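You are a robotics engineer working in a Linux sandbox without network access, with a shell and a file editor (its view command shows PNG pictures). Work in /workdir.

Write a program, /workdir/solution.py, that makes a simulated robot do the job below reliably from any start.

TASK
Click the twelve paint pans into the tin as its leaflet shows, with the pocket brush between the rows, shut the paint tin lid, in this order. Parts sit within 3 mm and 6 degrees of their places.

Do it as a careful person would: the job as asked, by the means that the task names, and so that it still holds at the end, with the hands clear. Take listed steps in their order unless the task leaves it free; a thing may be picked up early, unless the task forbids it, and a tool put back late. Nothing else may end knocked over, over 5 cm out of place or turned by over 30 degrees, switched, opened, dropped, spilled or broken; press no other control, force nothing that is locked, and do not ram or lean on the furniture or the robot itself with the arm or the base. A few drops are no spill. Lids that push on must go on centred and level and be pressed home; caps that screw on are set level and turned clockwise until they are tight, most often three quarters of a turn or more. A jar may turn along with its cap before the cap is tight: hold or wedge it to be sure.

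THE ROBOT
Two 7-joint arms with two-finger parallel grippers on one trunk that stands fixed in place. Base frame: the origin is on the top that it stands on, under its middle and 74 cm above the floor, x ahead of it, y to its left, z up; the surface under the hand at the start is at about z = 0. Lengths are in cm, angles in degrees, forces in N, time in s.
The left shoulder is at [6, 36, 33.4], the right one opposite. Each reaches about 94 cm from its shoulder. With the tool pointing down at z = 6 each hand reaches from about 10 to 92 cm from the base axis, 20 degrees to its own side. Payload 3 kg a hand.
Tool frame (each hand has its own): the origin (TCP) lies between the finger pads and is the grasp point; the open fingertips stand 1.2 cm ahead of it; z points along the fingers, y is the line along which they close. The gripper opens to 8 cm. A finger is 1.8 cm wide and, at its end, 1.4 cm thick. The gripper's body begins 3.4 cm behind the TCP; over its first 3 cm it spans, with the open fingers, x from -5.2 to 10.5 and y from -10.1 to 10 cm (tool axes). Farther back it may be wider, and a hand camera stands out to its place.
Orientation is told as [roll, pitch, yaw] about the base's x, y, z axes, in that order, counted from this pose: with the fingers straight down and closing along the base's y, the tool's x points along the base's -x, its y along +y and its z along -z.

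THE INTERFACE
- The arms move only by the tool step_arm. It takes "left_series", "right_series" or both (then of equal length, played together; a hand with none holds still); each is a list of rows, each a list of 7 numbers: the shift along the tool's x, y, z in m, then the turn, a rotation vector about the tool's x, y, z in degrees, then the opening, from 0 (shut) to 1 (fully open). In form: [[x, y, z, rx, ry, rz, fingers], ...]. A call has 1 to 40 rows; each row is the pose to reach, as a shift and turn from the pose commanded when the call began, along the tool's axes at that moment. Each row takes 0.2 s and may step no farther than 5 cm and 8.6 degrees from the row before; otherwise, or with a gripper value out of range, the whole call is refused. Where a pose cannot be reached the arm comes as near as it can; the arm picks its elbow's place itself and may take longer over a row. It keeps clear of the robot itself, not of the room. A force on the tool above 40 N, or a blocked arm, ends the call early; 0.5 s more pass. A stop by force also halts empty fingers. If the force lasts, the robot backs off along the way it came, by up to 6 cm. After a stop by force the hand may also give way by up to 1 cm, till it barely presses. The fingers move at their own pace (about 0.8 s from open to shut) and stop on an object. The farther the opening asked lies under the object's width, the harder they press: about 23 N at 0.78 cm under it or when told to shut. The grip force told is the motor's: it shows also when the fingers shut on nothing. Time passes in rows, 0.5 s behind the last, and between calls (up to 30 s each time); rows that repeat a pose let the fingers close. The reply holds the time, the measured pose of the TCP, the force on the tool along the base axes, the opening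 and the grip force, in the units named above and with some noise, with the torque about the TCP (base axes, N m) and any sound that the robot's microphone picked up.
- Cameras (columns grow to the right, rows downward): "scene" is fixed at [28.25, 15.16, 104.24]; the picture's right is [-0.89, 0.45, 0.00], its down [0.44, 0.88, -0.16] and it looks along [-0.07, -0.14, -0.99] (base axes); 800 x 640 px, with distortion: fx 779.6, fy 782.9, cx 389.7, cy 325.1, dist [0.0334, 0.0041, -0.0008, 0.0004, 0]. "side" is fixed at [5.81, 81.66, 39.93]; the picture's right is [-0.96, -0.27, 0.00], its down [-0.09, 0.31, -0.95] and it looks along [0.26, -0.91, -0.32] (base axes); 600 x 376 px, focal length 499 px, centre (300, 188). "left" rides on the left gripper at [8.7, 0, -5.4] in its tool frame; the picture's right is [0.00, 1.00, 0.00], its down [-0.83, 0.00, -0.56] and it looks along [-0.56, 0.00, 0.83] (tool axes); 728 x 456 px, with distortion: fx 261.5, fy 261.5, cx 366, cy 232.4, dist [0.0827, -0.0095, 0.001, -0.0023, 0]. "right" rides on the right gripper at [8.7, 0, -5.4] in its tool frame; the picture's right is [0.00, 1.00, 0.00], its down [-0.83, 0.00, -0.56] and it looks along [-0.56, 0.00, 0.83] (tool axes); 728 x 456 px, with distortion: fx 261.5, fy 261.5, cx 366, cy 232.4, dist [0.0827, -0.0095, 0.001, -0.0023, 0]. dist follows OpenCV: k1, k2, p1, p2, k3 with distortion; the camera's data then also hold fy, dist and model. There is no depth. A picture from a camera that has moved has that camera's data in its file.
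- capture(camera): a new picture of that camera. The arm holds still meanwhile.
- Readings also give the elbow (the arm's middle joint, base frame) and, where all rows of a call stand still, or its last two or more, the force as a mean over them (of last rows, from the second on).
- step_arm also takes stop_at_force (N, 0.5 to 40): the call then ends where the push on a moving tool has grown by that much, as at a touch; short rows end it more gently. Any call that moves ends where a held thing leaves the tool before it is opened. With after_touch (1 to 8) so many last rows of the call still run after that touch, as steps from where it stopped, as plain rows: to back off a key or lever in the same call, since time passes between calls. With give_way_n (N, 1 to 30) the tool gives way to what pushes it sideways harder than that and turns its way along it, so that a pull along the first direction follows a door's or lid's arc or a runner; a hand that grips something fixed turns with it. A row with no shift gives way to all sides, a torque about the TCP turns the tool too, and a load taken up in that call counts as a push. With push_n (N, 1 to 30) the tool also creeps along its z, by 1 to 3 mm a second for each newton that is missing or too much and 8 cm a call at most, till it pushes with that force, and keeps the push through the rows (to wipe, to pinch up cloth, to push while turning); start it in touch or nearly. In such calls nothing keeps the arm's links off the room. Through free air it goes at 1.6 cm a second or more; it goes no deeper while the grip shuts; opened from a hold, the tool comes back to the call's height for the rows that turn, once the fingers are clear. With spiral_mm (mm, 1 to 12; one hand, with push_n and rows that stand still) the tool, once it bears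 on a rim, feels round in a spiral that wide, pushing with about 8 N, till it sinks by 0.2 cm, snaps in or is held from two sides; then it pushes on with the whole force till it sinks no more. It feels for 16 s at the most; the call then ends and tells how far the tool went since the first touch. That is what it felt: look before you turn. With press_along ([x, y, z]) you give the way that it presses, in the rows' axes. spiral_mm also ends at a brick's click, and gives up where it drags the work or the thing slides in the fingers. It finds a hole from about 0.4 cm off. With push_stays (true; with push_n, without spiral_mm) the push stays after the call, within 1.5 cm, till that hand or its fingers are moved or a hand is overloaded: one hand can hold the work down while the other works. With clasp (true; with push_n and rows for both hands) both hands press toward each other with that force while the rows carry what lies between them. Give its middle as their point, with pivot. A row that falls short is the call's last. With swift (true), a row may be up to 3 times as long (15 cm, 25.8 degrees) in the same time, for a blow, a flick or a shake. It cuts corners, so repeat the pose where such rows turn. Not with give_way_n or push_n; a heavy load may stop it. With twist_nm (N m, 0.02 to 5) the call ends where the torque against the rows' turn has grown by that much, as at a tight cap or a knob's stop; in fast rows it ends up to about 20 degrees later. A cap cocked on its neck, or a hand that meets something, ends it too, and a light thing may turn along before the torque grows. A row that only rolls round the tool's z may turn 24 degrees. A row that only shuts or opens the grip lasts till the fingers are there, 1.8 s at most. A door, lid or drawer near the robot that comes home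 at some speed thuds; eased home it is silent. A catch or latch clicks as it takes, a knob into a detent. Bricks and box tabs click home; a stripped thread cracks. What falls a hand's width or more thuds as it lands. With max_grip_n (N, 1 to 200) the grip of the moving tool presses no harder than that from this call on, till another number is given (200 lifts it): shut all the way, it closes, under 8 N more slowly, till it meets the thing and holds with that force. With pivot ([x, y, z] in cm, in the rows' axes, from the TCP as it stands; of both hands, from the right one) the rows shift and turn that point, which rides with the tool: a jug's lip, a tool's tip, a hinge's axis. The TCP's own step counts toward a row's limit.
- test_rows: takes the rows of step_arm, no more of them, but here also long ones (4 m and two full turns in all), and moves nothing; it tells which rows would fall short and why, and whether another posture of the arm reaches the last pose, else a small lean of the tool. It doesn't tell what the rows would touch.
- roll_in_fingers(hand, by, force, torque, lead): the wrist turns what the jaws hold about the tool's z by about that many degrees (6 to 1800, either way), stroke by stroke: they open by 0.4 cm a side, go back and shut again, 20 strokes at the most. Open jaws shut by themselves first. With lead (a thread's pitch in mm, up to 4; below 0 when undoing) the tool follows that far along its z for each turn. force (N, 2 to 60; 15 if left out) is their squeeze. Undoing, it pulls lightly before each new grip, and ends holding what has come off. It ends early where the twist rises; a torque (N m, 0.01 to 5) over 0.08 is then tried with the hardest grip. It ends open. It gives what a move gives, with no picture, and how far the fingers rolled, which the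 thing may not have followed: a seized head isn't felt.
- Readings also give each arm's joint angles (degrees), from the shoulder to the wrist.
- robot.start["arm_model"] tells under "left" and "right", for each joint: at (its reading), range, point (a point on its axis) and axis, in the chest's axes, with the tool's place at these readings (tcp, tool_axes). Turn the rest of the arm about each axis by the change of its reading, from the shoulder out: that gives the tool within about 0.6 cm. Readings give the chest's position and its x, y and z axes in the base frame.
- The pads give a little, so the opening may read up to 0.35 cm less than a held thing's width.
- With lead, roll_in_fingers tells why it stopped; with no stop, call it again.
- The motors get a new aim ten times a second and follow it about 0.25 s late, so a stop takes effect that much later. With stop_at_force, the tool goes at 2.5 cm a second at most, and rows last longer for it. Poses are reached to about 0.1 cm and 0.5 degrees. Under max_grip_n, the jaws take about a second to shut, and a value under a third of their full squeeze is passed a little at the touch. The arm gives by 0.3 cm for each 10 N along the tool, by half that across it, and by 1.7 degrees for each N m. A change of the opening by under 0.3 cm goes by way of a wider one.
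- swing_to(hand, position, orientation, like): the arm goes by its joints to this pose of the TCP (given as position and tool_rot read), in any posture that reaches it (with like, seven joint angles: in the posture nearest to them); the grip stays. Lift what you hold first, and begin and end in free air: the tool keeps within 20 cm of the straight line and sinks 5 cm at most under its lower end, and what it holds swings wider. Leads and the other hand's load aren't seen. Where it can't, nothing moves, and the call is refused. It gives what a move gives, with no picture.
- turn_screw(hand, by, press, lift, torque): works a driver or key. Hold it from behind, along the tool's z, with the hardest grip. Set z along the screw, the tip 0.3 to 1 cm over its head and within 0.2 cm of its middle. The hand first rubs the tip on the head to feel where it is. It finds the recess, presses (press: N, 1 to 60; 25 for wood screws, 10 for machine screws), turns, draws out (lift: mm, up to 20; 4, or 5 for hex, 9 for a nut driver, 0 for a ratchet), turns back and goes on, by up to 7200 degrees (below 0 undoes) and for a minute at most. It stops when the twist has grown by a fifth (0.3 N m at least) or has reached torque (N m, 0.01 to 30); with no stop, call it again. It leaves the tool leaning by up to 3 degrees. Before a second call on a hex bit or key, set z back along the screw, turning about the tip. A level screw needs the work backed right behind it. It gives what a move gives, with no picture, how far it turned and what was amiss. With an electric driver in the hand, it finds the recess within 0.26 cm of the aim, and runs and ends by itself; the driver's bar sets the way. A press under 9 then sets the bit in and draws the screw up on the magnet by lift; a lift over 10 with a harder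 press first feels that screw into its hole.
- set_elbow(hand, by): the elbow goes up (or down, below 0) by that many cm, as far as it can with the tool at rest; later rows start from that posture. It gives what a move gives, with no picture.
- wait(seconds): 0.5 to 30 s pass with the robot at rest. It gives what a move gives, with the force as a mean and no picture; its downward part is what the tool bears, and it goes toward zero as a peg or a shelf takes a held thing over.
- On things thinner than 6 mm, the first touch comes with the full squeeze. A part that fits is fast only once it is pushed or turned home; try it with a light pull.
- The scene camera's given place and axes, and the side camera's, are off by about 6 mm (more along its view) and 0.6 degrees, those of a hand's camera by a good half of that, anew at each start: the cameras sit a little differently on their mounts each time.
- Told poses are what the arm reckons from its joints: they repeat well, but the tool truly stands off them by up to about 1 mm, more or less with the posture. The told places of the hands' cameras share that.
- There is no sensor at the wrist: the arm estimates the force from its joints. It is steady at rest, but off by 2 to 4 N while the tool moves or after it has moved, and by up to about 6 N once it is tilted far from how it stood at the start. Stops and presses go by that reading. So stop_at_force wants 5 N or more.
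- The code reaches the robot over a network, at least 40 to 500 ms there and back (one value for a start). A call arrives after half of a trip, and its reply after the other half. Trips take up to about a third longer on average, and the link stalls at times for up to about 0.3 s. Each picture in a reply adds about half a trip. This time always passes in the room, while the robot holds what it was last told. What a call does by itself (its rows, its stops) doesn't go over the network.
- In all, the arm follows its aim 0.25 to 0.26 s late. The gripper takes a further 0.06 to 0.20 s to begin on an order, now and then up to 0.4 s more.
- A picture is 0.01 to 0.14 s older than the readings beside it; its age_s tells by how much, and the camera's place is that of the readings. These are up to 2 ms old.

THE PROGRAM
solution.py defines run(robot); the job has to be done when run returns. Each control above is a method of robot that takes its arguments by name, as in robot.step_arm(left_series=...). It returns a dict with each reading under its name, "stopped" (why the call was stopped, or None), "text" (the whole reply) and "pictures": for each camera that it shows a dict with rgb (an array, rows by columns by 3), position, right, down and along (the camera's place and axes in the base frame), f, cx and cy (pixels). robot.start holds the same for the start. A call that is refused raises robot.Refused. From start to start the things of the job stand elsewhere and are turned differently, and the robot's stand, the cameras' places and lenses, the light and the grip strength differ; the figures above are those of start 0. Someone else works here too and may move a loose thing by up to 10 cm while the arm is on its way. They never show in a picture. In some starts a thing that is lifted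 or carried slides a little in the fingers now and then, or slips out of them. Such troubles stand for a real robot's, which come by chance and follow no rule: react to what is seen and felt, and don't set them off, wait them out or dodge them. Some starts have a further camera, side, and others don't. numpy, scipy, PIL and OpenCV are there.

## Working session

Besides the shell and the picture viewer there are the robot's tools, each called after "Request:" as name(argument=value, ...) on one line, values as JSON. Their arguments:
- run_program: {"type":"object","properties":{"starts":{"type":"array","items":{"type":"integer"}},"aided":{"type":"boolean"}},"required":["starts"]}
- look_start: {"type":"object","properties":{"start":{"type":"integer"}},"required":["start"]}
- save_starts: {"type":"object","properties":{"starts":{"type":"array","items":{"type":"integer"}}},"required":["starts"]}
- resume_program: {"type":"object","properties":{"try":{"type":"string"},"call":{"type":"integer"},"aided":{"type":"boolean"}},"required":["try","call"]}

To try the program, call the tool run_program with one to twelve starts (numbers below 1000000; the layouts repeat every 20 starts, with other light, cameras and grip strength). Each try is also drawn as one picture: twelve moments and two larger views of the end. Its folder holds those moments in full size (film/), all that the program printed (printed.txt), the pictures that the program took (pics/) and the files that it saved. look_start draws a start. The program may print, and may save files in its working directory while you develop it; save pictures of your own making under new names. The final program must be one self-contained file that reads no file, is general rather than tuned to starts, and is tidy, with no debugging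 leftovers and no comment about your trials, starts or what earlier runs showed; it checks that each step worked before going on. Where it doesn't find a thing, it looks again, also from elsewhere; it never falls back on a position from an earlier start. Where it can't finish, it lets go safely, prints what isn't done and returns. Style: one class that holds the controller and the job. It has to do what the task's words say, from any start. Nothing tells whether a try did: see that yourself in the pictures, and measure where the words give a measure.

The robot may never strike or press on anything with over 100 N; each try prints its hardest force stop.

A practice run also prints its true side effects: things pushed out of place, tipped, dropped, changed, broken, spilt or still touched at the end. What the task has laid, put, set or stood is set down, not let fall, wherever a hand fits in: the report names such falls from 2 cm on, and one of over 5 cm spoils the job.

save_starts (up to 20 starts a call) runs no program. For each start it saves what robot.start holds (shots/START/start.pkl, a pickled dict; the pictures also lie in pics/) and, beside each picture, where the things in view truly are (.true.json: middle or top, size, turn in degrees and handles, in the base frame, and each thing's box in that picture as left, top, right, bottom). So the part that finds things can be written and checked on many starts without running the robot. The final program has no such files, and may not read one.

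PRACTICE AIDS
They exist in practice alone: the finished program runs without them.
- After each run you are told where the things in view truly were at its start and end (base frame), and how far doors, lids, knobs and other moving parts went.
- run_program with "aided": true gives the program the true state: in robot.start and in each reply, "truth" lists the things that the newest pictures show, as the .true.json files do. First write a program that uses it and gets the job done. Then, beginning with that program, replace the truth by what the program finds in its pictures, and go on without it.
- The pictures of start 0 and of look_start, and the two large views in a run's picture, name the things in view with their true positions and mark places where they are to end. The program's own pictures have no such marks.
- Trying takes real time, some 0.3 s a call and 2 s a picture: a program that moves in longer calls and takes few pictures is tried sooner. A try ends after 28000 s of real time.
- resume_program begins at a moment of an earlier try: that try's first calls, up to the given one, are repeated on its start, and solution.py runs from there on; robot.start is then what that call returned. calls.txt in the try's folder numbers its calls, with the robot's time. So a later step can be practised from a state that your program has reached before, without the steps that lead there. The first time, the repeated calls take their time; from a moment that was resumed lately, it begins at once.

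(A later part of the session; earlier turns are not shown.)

Request:
run_program(starts=[102,103,107,112,118,119], aided=true)

```text
start 102: the program ran to its end; ended at 542 s after 347 calls; force stops 0; side effects: none; picture: runs/041_start102/film.png
truly, at the start (base frame, cm): pocket brush middle [42.0, -25.1, 1.3], turned -22.0 degrees; yellow paint pan middle [34.8, -16.7, 1.4], turned -179.0 degrees; orange paint pan middle [25.0, 16.0, 1.4], turned -92.0 degrees; red paint pan middle [25.2, -27.8, 1.4], turned 87.0 degrees; pink paint pan middle [33.0, 22.0, 1.4], turned -83.0 degrees; purple paint pan middle [25.7, 8.2, 1.4], turned -154.0 degrees; blue paint pan middle [33.0, -23.0, 1.4], turned -88.0 degrees; teal paint pan middle [33.0, 16.0, 1.4], turned -89.0 degrees; green paint pan middle [25.0, -17.0, 1.4], turned -97.0 degrees; beige paint pan middle [33.0, 10.0, 1.4], turned -95.0 degrees; brown paint pan middle [33.0, -29.0, 1.4], turned -82.0 degrees; grey paint pan middle [25.0, -23.0, 1.4], turned -91.0 degrees; black paint pan middle [25.7, 20.8, 1.4], turned -56.0 degrees; paint tin lid middle [40.3, -3.5, 6.3], turned to 125.0 degrees (shut 0.0, open 125.0); paint tin leaflet middle [62.5, -1.1, 13.3], turned -93.0 degrees; paint tin drawing board middle [35.0, -3.5, 0.7], turned -90.0 degrees
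truly, at the end (base frame, cm): pocket brush middle [30.6, -3.5, 1.7], turned -90.0 degrees; yellow paint pan middle [33.4, 2.0, 1.8], turned -90.0 degrees; orange paint pan middle [33.4, -0.2, 1.8], turned -90.0 degrees; red paint pan middle [33.4, -2.4, 1.8], turned 90.0 degrees; pink paint pan middle [33.4, -4.6, 1.8], turned -90.0 degrees; purple paint pan middle [33.4, -6.8, 1.8], turned -90.0 degrees; blue paint pan middle [33.4, -9.1, 1.8], turned -90.0 degrees; teal paint pan middle [27.8, 2.0, 1.8], turned -90.0 degrees; green paint pan middle [27.8, -0.2, 1.8], turned -90.0 degrees; beige paint pan middle [27.8, -2.4, 1.8], turned -90.0 degrees; brown paint pan middle [27.8, -4.6, 1.8], turned -90.0 degrees; grey paint pan middle [27.8, -6.8, 1.8], turned -90.0 degrees; black paint pan middle [27.8, -9.1, 1.8], turned -90.0 degrees; paint tin lid middle [30.5, -3.5, 2.6], turned to -0.0 degrees (shut 0.0, open 125.0)
truly, parts that move: paint tin lid turns from 0 (shut) to 125 (open) degrees: 125 at the start, -0 to 125 on the way, -0 at the end
#291 take failed brush [ 42.07 -25.12   6.48   0.    -0.1  158.1 ] 2.18
    grip [ 41.96 -25.09   2.3    0.     0.   158.02] span 1.0 opening 2.2 log [(14.04, 4.15, True, [-1.3, 1.2, 1.7]), (6.35, 4.15, True, [-0.6, -0.3, 2.5]), (4.32, 2.18, True, [-0.3, -0.2, 2.4]), (2.47, 2.14, False, [-0.2, 0.1, 2.5]), (6.48, 2.18, True, [-1.0, -0.3, 0.0])]
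#326 nudge brush 1 OK [ 30.5  -3.5   1.7 -90.    0. ]
 #338 l [28.26, -3.45, 4.72] heard: click
brush [ 30.6  -3.5   1.7 -90.    3. ]
The tin is filled and shut.
calls 347 t 542.1

start 103: the program ran to its end; ended at 730 s after 488 calls; force stops 0; side effects: none; picture: runs/041_start103/film.png
truly, at the start (base frame, cm): pocket brush middle [35.5, -23.5, 1.3], turned -90.0 degrees; yellow paint pan middle [26.4, -16.3, 1.4], turned 99.0 degrees; orange paint pan middle [20.0, 16.0, 1.4], turned -92.0 degrees; red paint pan middle [19.4, -28.0, 1.4], turned 9.0 degrees; pink paint pan middle [28.0, 22.0, 1.4], turned -83.0 degrees; purple paint pan middle [20.0, 10.0, 1.4], turned -98.0 degrees; blue paint pan middle [28.0, -23.0, 1.4], turned -88.0 degrees; teal paint pan middle [28.0, 16.0, 1.4], turned -89.0 degrees; green paint pan middle [19.5, -15.1, 1.4], turned 31.0 degrees; beige paint pan middle [28.0, 10.0, 1.4], turned -95.0 degrees; brown paint pan middle [28.0, -29.0, 1.4], turned -82.0 degrees; grey paint pan middle [20.0, -23.0, 1.4], turned -91.0 degrees; black paint pan middle [18.4, 23.6, 1.4], turned -133.0 degrees; paint tin lid middle [35.3, -3.5, 6.3], turned to 125.0 degrees (shut 0.0, open 125.0); paint tin leaflet middle [57.7, -2.9, 13.3], turned -91.0 degrees; paint tin drawing board middle [30.0, -3.5, 0.7], turned -90.0 degrees
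truly, at the end (base frame, cm): pocket brush middle [25.6, -3.5, 1.7], turned -90.0 degrees; yellow paint pan middle [28.4, 2.0, 1.8], turned -90.0 degrees; orange paint pan middle [28.4, -0.2, 1.8], turned -90.0 degrees; red paint pan middle [28.4, -2.4, 1.8], turned 90.0 degrees; pink paint pan middle [28.4, -4.6, 1.8], turned -89.0 degrees; purple paint pan middle [28.4, -6.8, 1.8], turned -89.0 degrees; blue paint pan middle [28.4, -9.1, 1.8], turned -90.0 degrees; teal paint pan middle [22.8, 2.0, 1.8], turned -90.0 degrees; green paint pan middle [22.8, -0.2, 1.8], turned 90.0 degrees; beige paint pan middle [22.8, -2.4, 1.8], turned -92.0 degrees; brown paint pan middle [22.8, -4.6, 1.8], turned -90.0 degrees; grey paint pan middle [22.8, -6.8, 1.8], turned -90.0 degrees; black paint pan middle [22.8, -9.1, 1.8], turned 92.0 degrees; paint tin lid middle [25.5, -3.5, 2.6], turned to -0.0 degrees (shut 0.0, open 125.0)
truly, parts that move: paint tin lid turns from 0 (shut) to 125 (open) degrees: 125 at the start, -0 to 125 on the way, -0 at the end
#65 home_in failed blue [ 27.99 -23.01   1.35   0.     0.     1.63] [ 30.81 -21.82   1.35   0.     0.     6.81] [ 30.8 -21.8   1.4 -83.    0. ]
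 #112 l [28.38, 2.07, 4.62] stopped in row 10 (left hand): the held thing left the tool; the commanded pose is now the measured one
#113 carry failed yellow [28.32  2.13  7.55  0.2  -0.2  -0.4 ] 0.0
#117 plan pan upside down left shift cost 0.0 [28. -2.  3.  0.  0. -7.] -> [ 25. -26.   2.   0.   0.  -0.] ways 2 z 4.5
 #125 l [25.98, -18.69, 4.65] stopped in row 10 (left hand): the held thing left the tool; the commanded pose is now the measured one
#126 carry failed pan upside down [ 25.98 -18.54   7.54   0.1    0.2   -2.2 ] 0.0
#130 plan pan upside down left shift cost 1.0 [ 28.  -7.   3.   0. -15.  -5.] -> [ 25. -26.   2.   0. -15. -30.] ways 2 z 4.7
#134 home_in failed pan upside down [28.13 -7.69  1.92 -0.35 -0.32 -3.84] [28.13 -7.69  1.92 -0.35 -0.32 -3.84] [('yell', [27.6, -7.7, 2.2], -94.0, 178)]
#135 plan pan upside down left shift cost 2.9 [ 28.  -8.   3.   0. -28.  -4.] -> [ 25. -26.   3.   0. -28. -30.] ways 2 z 4.8
 #146 l [25.21, -25.38, 2.91] left hand out of reach, approached as far as the arm can: row 1 (row 1: the arm would meet the robot's body; short by 3.6 cm and 0.0 degrees)
#228 put orange r OK seen-exp [-0.31  0.02  0.2 ] ag 0.61 ('true-exp', array([ 0.09,  0.07, -0.25]), 'yaw -0 tilt 0')
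#364 plan pan upside down left shift cost 0.0 [  25.  -25.    2.    0.  -28. -120.] -> [ 22. -21.   3.   0.  48. -30.] ways 2 z 4.8
#385 plan pan on its side left shift cost 0.0 [  22.  -21.    2.    0.    0. -209.] -> [  22.  -17.    2.    0.    0. -210.] ways 2 z 4.5
#402 plan pan on its side left shift cost 0.0 [ 23. -18.   3.   0. -28. -29.] -> [ 22. -21.   3.   0.  48. -30.] ways 2 z 4.8
#404 home_in failed pan on its side [ 22.62 -17.6    1.78   1.     3.18  61.06] None [('yell', [22.6, -17.6, 1.8], 151.0, 90)]
#408 plan pan on its side left shift cost 2.5 [ 23. -18.   3.   0. -28. -29.] -> [ 23. -21.   3.   0.  48. -30.] ways 2 z 4.8
#443 put yellow l OK seen-exp [ 0.19  0.07 -0.3 ] ag 0.98 ('true-exp', array([0.17, 0.05, 0.05]), 'yaw 0 tilt 0')
#470 nudge brush 1 OK [ 25.5  -3.5   1.7 -90.    0. ]
 #479 l [23.17, -3.59, 4.74] heard: click
brush [ 25.6  -3.5   1.7 -90.    3. ]
The tin is filled and shut.
calls 488 t 730.0

start 107: the program ran to its end; ended at 495 s after 361 calls; force stops 0; side effects: none; picture: runs/041_start107/film.png
truly, at the start (base frame, cm): pocket brush middle [40.5, -23.5, 1.3], turned -90.0 degrees; yellow paint pan middle [33.0, -17.0, 1.4], turned -94.0 degrees; orange paint pan middle [25.0, 16.0, 1.4], turned -92.0 degrees; red paint pan middle [25.0, -29.0, 1.4], turned -85.0 degrees; pink paint pan middle [33.0, 22.0, 1.4], turned -83.0 degrees; purple paint pan middle [23.4, 8.4, 1.4], turned -142.0 degrees; blue paint pan middle [33.0, -23.0, 1.4], turned -88.0 degrees; teal paint pan middle [33.0, 16.0, 1.4], turned -89.0 degrees; green paint pan middle [25.0, -17.0, 1.4], turned -97.0 degrees; beige paint pan middle [33.0, 10.0, 1.4], turned -95.0 degrees; brown paint pan middle [33.0, -29.0,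 1.4], turned -82.0 degrees; grey paint pan middle [25.0, -23.0, 1.4], turned -91.0 degrees; black paint pan middle [25.0, 22.0, 1.4], turned -86.0 degrees; paint tin lid middle [40.3, -3.5, 6.3], turned to 125.0 degrees (shut 0.0, open 125.0); paint tin leaflet middle [61.3, -5.4, 13.3], turned -90.0 degrees; paint tin drawing board middle [35.0, -3.5, 0.7], turned -90.0 degrees
truly, at the end (base frame, cm): pocket brush middle [30.5, -3.5, 1.7], turned -90.0 degrees; yellow paint pan middle [33.4, 2.0, 1.8], turned 90.0 degrees; orange paint pan middle [33.4, -0.2, 1.8], turned -90.0 degrees; red paint pan middle [33.4, -2.4, 1.8], turned -90.0 degrees; pink paint pan middle [33.4, -4.6, 1.8], turned -90.0 degrees; purple paint pan middle [33.4, -6.8, 1.8], turned -90.0 degrees; blue paint pan middle [33.4, -9.1, 1.8], turned -90.0 degrees; teal paint pan middle [27.8, 2.0, 1.8], turned -91.0 degrees; green paint pan middle [27.8, -0.2, 1.8], turned -90.0 degrees; beige paint pan middle [27.8, -2.4, 1.8], turned -90.0 degrees; brown paint pan middle [27.8, -4.6, 1.8], turned -90.0 degrees; grey paint pan middle [27.8, -6.8, 1.8], turned -90.0 degrees; black paint pan middle [27.8, -9.1, 1.8], turned -90.0 degrees; paint tin lid middle [30.5, -3.5, 2.6], turned to -0.0 degrees (shut 0.0, open 125.0)
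truly, parts that move: paint tin lid turns from 0 (shut) to 125 (open) degrees: 125 at the start, -0 to 125 on the way, -0 at the end
#210 put yellow l OK seen-exp [-0.18  0.02 -0.2 ] ag 0.61 ('true-exp', array([-0.16, -0.03, -0.04]), 'yaw -0 tilt 0')
#343 nudge brush 1 OK [ 30.5  -3.5   1.7 -90.    0. ]
 #352 l [28.13, -3.57, 4.69] heard: click
brush [ 30.5  -3.5   1.7 -90.    0. ]
The tin is filled and shut.
calls 361 t 494.9

start 112: the program ran to its end; ended at 527 s after 360 calls; force stops 0; side effects: none; picture: runs/041_start112/film.png
truly, at the start (base frame, cm): pocket brush middle [40.5, -23.5, 1.3], turned -90.0 degrees; yellow paint pan middle [33.0, -17.0, 1.4], turned -94.0 degrees; orange paint pan middle [23.8, 16.0, 1.4], turned -150.0 degrees; red paint pan middle [25.0, -29.0, 1.4], turned -85.0 degrees; pink paint pan middle [33.0, 22.0, 1.4], turned -83.0 degrees; purple paint pan middle [25.0, 10.0, 1.4], turned -98.0 degrees; blue paint pan middle [33.0, -23.0, 1.4], turned -88.0 degrees; teal paint pan middle [33.0, 16.0, 1.4], turned -89.0 degrees; green paint pan middle [25.0, -17.0, 1.4], turned -97.0 degrees; beige paint pan middle [33.0, 10.0, 1.4], turned -95.0 degrees; brown paint pan middle [33.0, -29.0, 1.4], turned -82.0 degrees; grey paint pan middle [25.0, -23.0, 1.4], turned -91.0 degrees; black paint pan middle [25.0, 22.0, 1.4], turned -86.0 degrees; paint tin lid middle [40.3, -3.5, 6.3], turned to 125.0 degrees (shut 0.0, open 125.0); paint tin leaflet middle [62.7, -3.4, 13.3], turned -90.0 degrees; paint tin drawing board middle [35.0, -3.5, 0.7], turned -90.0 degrees
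truly, at the end (base frame, cm): pocket brush middle [30.5, -3.5, 1.7], turned -90.0 degrees; yellow paint pan middle [33.4, 2.0, 1.8], turned 90.0 degrees; orange paint pan middle [33.4, -0.2, 1.8], turned 90.0 degrees; red paint pan middle [33.4, -2.4, 1.8], turned -90.0 degrees; pink paint pan middle [33.4, -4.6, 1.8], turned -89.0 degrees; purple paint pan middle [33.4, -6.8, 1.8], turned -90.0 degrees; blue paint pan middle [33.4, -9.1, 1.8], turned -89.0 degrees; teal paint pan middle [27.8, 2.0, 1.8], turned -90.0 degrees; green paint pan middle [27.8, -0.2, 1.8], turned -90.0 degrees; beige paint pan middle [27.8, -2.4, 1.8], turned -90.0 degrees; brown paint pan middle [27.8, -4.6, 1.8], turned -90.0 degrees; grey paint pan middle [27.8, -6.8, 1.8], turned -89.0 degrees; black paint pan middle [27.8, -9.1, 1.8], turned -90.0 degrees; paint tin lid middle [30.5, -3.5, 2.6], turned to -0.0 degrees (shut 0.0, open 125.0)
truly, parts that move: paint tin lid turns from 0 (shut) to 125 (open) degrees: 125 at the start, -0 to 125 on the way, -0 at the end
#209 put yellow l OK seen-exp [-0.13  0.01 -0.16] ag 0.64 ('true-exp', array([-0.05, -0.  , -0.03]), 'yaw 0 tilt 0')
#342 nudge brush 1 OK [ 30.5  -3.5   1.7 -90.    0. ]
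 #351 l [27.97, -3.38, 4.69] heard: click
brush [ 30.5  -3.5   1.7 -90.    3. ]
The tin is filled and shut.
calls 360 t 527.1

start 118: the program ran to its end; ended at 549 s after 379 calls; force stops 0; side effects: none; picture: runs/041_start118/film.png
truly, at the start (base frame, cm): pocket brush middle [35.5, -18.5, 1.3], turned -90.0 degrees; yellow paint pan middle [28.0, -12.0, 1.4], turned -94.0 degrees; orange paint pan middle [20.0, 21.0, 1.4], turned -92.0 degrees; red paint pan middle [20.0, -24.0, 1.4], turned -85.0 degrees; pink paint pan middle [28.0, 27.0, 1.4], turned -83.0 degrees; purple paint pan middle [20.0, 15.0, 1.4], turned -98.0 degrees; blue paint pan middle [28.8, -19.7, 1.4], turned 114.0 degrees; teal paint pan middle [28.0, 21.0, 1.4], turned -89.0 degrees; green paint pan middle [18.8, -12.6, 1.4], turned 129.0 degrees; beige paint pan middle [28.0, 15.0, 1.4], turned -95.0 degrees; brown paint pan middle [28.0, -24.0, 1.4], turned -82.0 degrees; grey paint pan middle [20.0, -18.0, 1.4], turned -91.0 degrees; black paint pan middle [20.0, 27.0, 1.4], turned -86.0 degrees; paint tin lid middle [35.3, 1.5, 6.3], turned to 125.0 degrees (shut 0.0, open 125.0); paint tin leaflet middle [58.0, 0.0, 13.3], turned -91.0 degrees; paint tin drawing board middle [30.0, 1.5, 0.7], turned -90.0 degrees
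truly, at the end (base frame, cm): pocket brush middle [25.6, 1.4, 1.7], turned -90.0 degrees; yellow paint pan middle [28.4, 7.1, 1.8], turned 90.0 degrees; orange paint pan middle [28.4, 4.8, 1.8], turned -90.0 degrees; red paint pan middle [28.4, 2.6, 1.8], turned -90.0 degrees; pink paint pan middle [28.4, 0.4, 1.8], turned -90.0 degrees; purple paint pan middle [28.4, -1.8, 1.8], turned -90.0 degrees; blue paint pan middle [28.4, -4.0, 1.8], turned -89.0 degrees; teal paint pan middle [22.8, 7.1, 1.8], turned -91.0 degrees; green paint pan middle [22.8, 4.8, 1.8], turned -90.0 degrees; beige paint pan middle [22.8, 2.6, 1.8], turned -90.0 degrees; brown paint pan middle [22.8, 0.4, 1.8], turned -90.0 degrees; grey paint pan middle [22.8, -1.8, 1.8], turned -90.0 degrees; black paint pan middle [22.8, -4.0, 1.8], turned -90.0 degrees; paint tin lid middle [25.5, 1.5, 2.6], turned to -0.0 degrees (shut 0.0, open 125.0)
truly, parts that move: paint tin lid turns from 0 (shut) to 125 (open) degrees: 125 at the start, -0 to 125 on the way, -0 at the end
#79 put grey l OK seen-exp [-0.12 -0.    0.02] ag 0.18 ('true-exp', array([-0.09, -0.01,  0.02]), 'yaw 0 tilt 0')
#118 put yellow l OK seen-exp [ 0.13 -0.02  0.3 ] ag 0.70 ('true-exp', array([0.08, 0.03, 0.04]), 'yaw 0 tilt 0')
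#195 put pink r OK seen-exp [-0.28  0.09  0.05] ag 0.70 ('true-exp', array([-0.02,  0.01, -0.24]), 'yaw 0 tilt 0')
#200 home_in failed purple [20.52 15.    1.43  1.24 -0.78 -7.67] [25.66 17.64  1.35  0.    0.   -0.18] [ 25.6  17.6   1.4 -90.    0. ]
#204 home_in failed purple [25.66 17.64  1.35  0.    0.   -0.18] [28.53 18.94  1.35  0.    0.   -1.67] [ 28.5  18.9   1.4 -92.    0. ]
#246 put blue l OK seen-exp [ 0.13 -0.03  0.32] ag 0.66 ('true-exp', array([0.11, 0.03, 0.06]), 'yaw -0 tilt 0')
#331 put black r OK seen-exp [0.03 0.03 0.1 ] ag 0.77 ('true-exp', array([-0.  , -0.03,  0.13]), 'yaw 0 tilt 0')
#358 nudge brush 1 OK [ 25.5   1.4   1.7 -90.    0. ]
 #370 l [23.16, 1.53, 4.73] heard: click
brush [ 25.6   1.4   1.7 -90.    3. ]
The tin is filled and shut.
calls 379 t 549.1

start 119: the program ran to its end; ended at 574 s after 382 calls; force stops 0; side effects: none; picture: runs/041_start119/film.png
truly, at the start (base frame, cm): pocket brush middle [40.5, -23.5, 1.3], turned -90.0 degrees; yellow paint pan middle [34.8, -17.8, 1.4], turned 55.0 degrees; orange paint pan middle [25.0, 16.0, 1.4], turned -92.0 degrees; red paint pan middle [25.0, -29.0, 1.4], turned -85.0 degrees; pink paint pan middle [33.0, 22.0, 1.4], turned -83.0 degrees; purple paint pan middle [25.0, 10.0, 1.4], turned -98.0 degrees; blue paint pan middle [34.7, -23.8, 1.4], turned 34.0 degrees; teal paint pan middle [33.0, 16.0, 1.4], turned -89.0 degrees; green paint pan middle [25.0, -17.0, 1.4], turned -97.0 degrees; beige paint pan middle [33.0, 10.0, 1.4], turned -95.0 degrees; brown paint pan middle [33.0, -29.0, 1.4], turned -82.0 degrees; grey paint pan middle [25.1, -23.9, 1.4], turned 8.0 degrees; black paint pan middle [25.0, 22.0, 1.4], turned -86.0 degrees; paint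 tin lid middle [40.3, -3.5, 6.3], turned to 125.0 degrees (shut 0.0, open 125.0); paint tin leaflet middle [62.0, -3.5, 13.3], turned -90.0 degrees; paint tin drawing board middle [35.0, -3.5, 0.7], turned -90.0 degrees
truly, at the end (base frame, cm): pocket brush middle [30.6, -3.6, 1.7], turned -90.0 degrees; yellow paint pan middle [33.4, 2.0, 1.8], turned 91.0 degrees; orange paint pan middle [33.4, -0.2, 1.8], turned -90.0 degrees; red paint pan middle [33.4, -2.4, 1.8], turned -90.0 degrees; pink paint pan middle [33.4, -4.6, 1.8], turned -90.0 degrees; purple paint pan middle [33.4, -6.8, 1.8], turned -90.0 degrees; blue paint pan middle [33.4, -9.1, 1.8], turned 90.0 degrees; teal paint pan middle [27.8, 2.0, 1.8], turned -90.0 degrees; green paint pan middle [27.8, -0.2, 1.8], turned -90.0 degrees; beige paint pan middle [27.8, -2.4, 1.8], turned -90.0 degrees; brown paint pan middle [27.8, -4.6, 1.8], turned -90.0 degrees; grey paint pan middle [27.8, -6.8, 1.8], turned 90.0 degrees; black paint pan middle [27.8, -9.1, 1.8], turned -90.0 degrees; paint tin lid middle [30.5, -3.5, 2.6], turned to -0.0 degrees (shut 0.0, open 125.0); door lever middle [77.2, 71.2, 28.1], turned to -0.0 degrees (shut 0.0, open 40.0)
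truly, parts that move: paint tin lid turns from 0 (shut) to 125 (open) degrees: 125 at the start, -0 to 125 on the way, -0 at the end; door lever turns from 0 (shut) to 40 (open) degrees: -0 at the start, -0 to -0 on the way, -0 at the end
#364 nudge brush 1 OK [ 30.5  -3.6   1.7 -90.    0. ]
 #373 l [28.23, -3.58, 4.72] heard: click
brush [ 30.6  -3.6   1.7 -90.    2. ]
The tin is filled and shut.
calls 382 t 574.2
```

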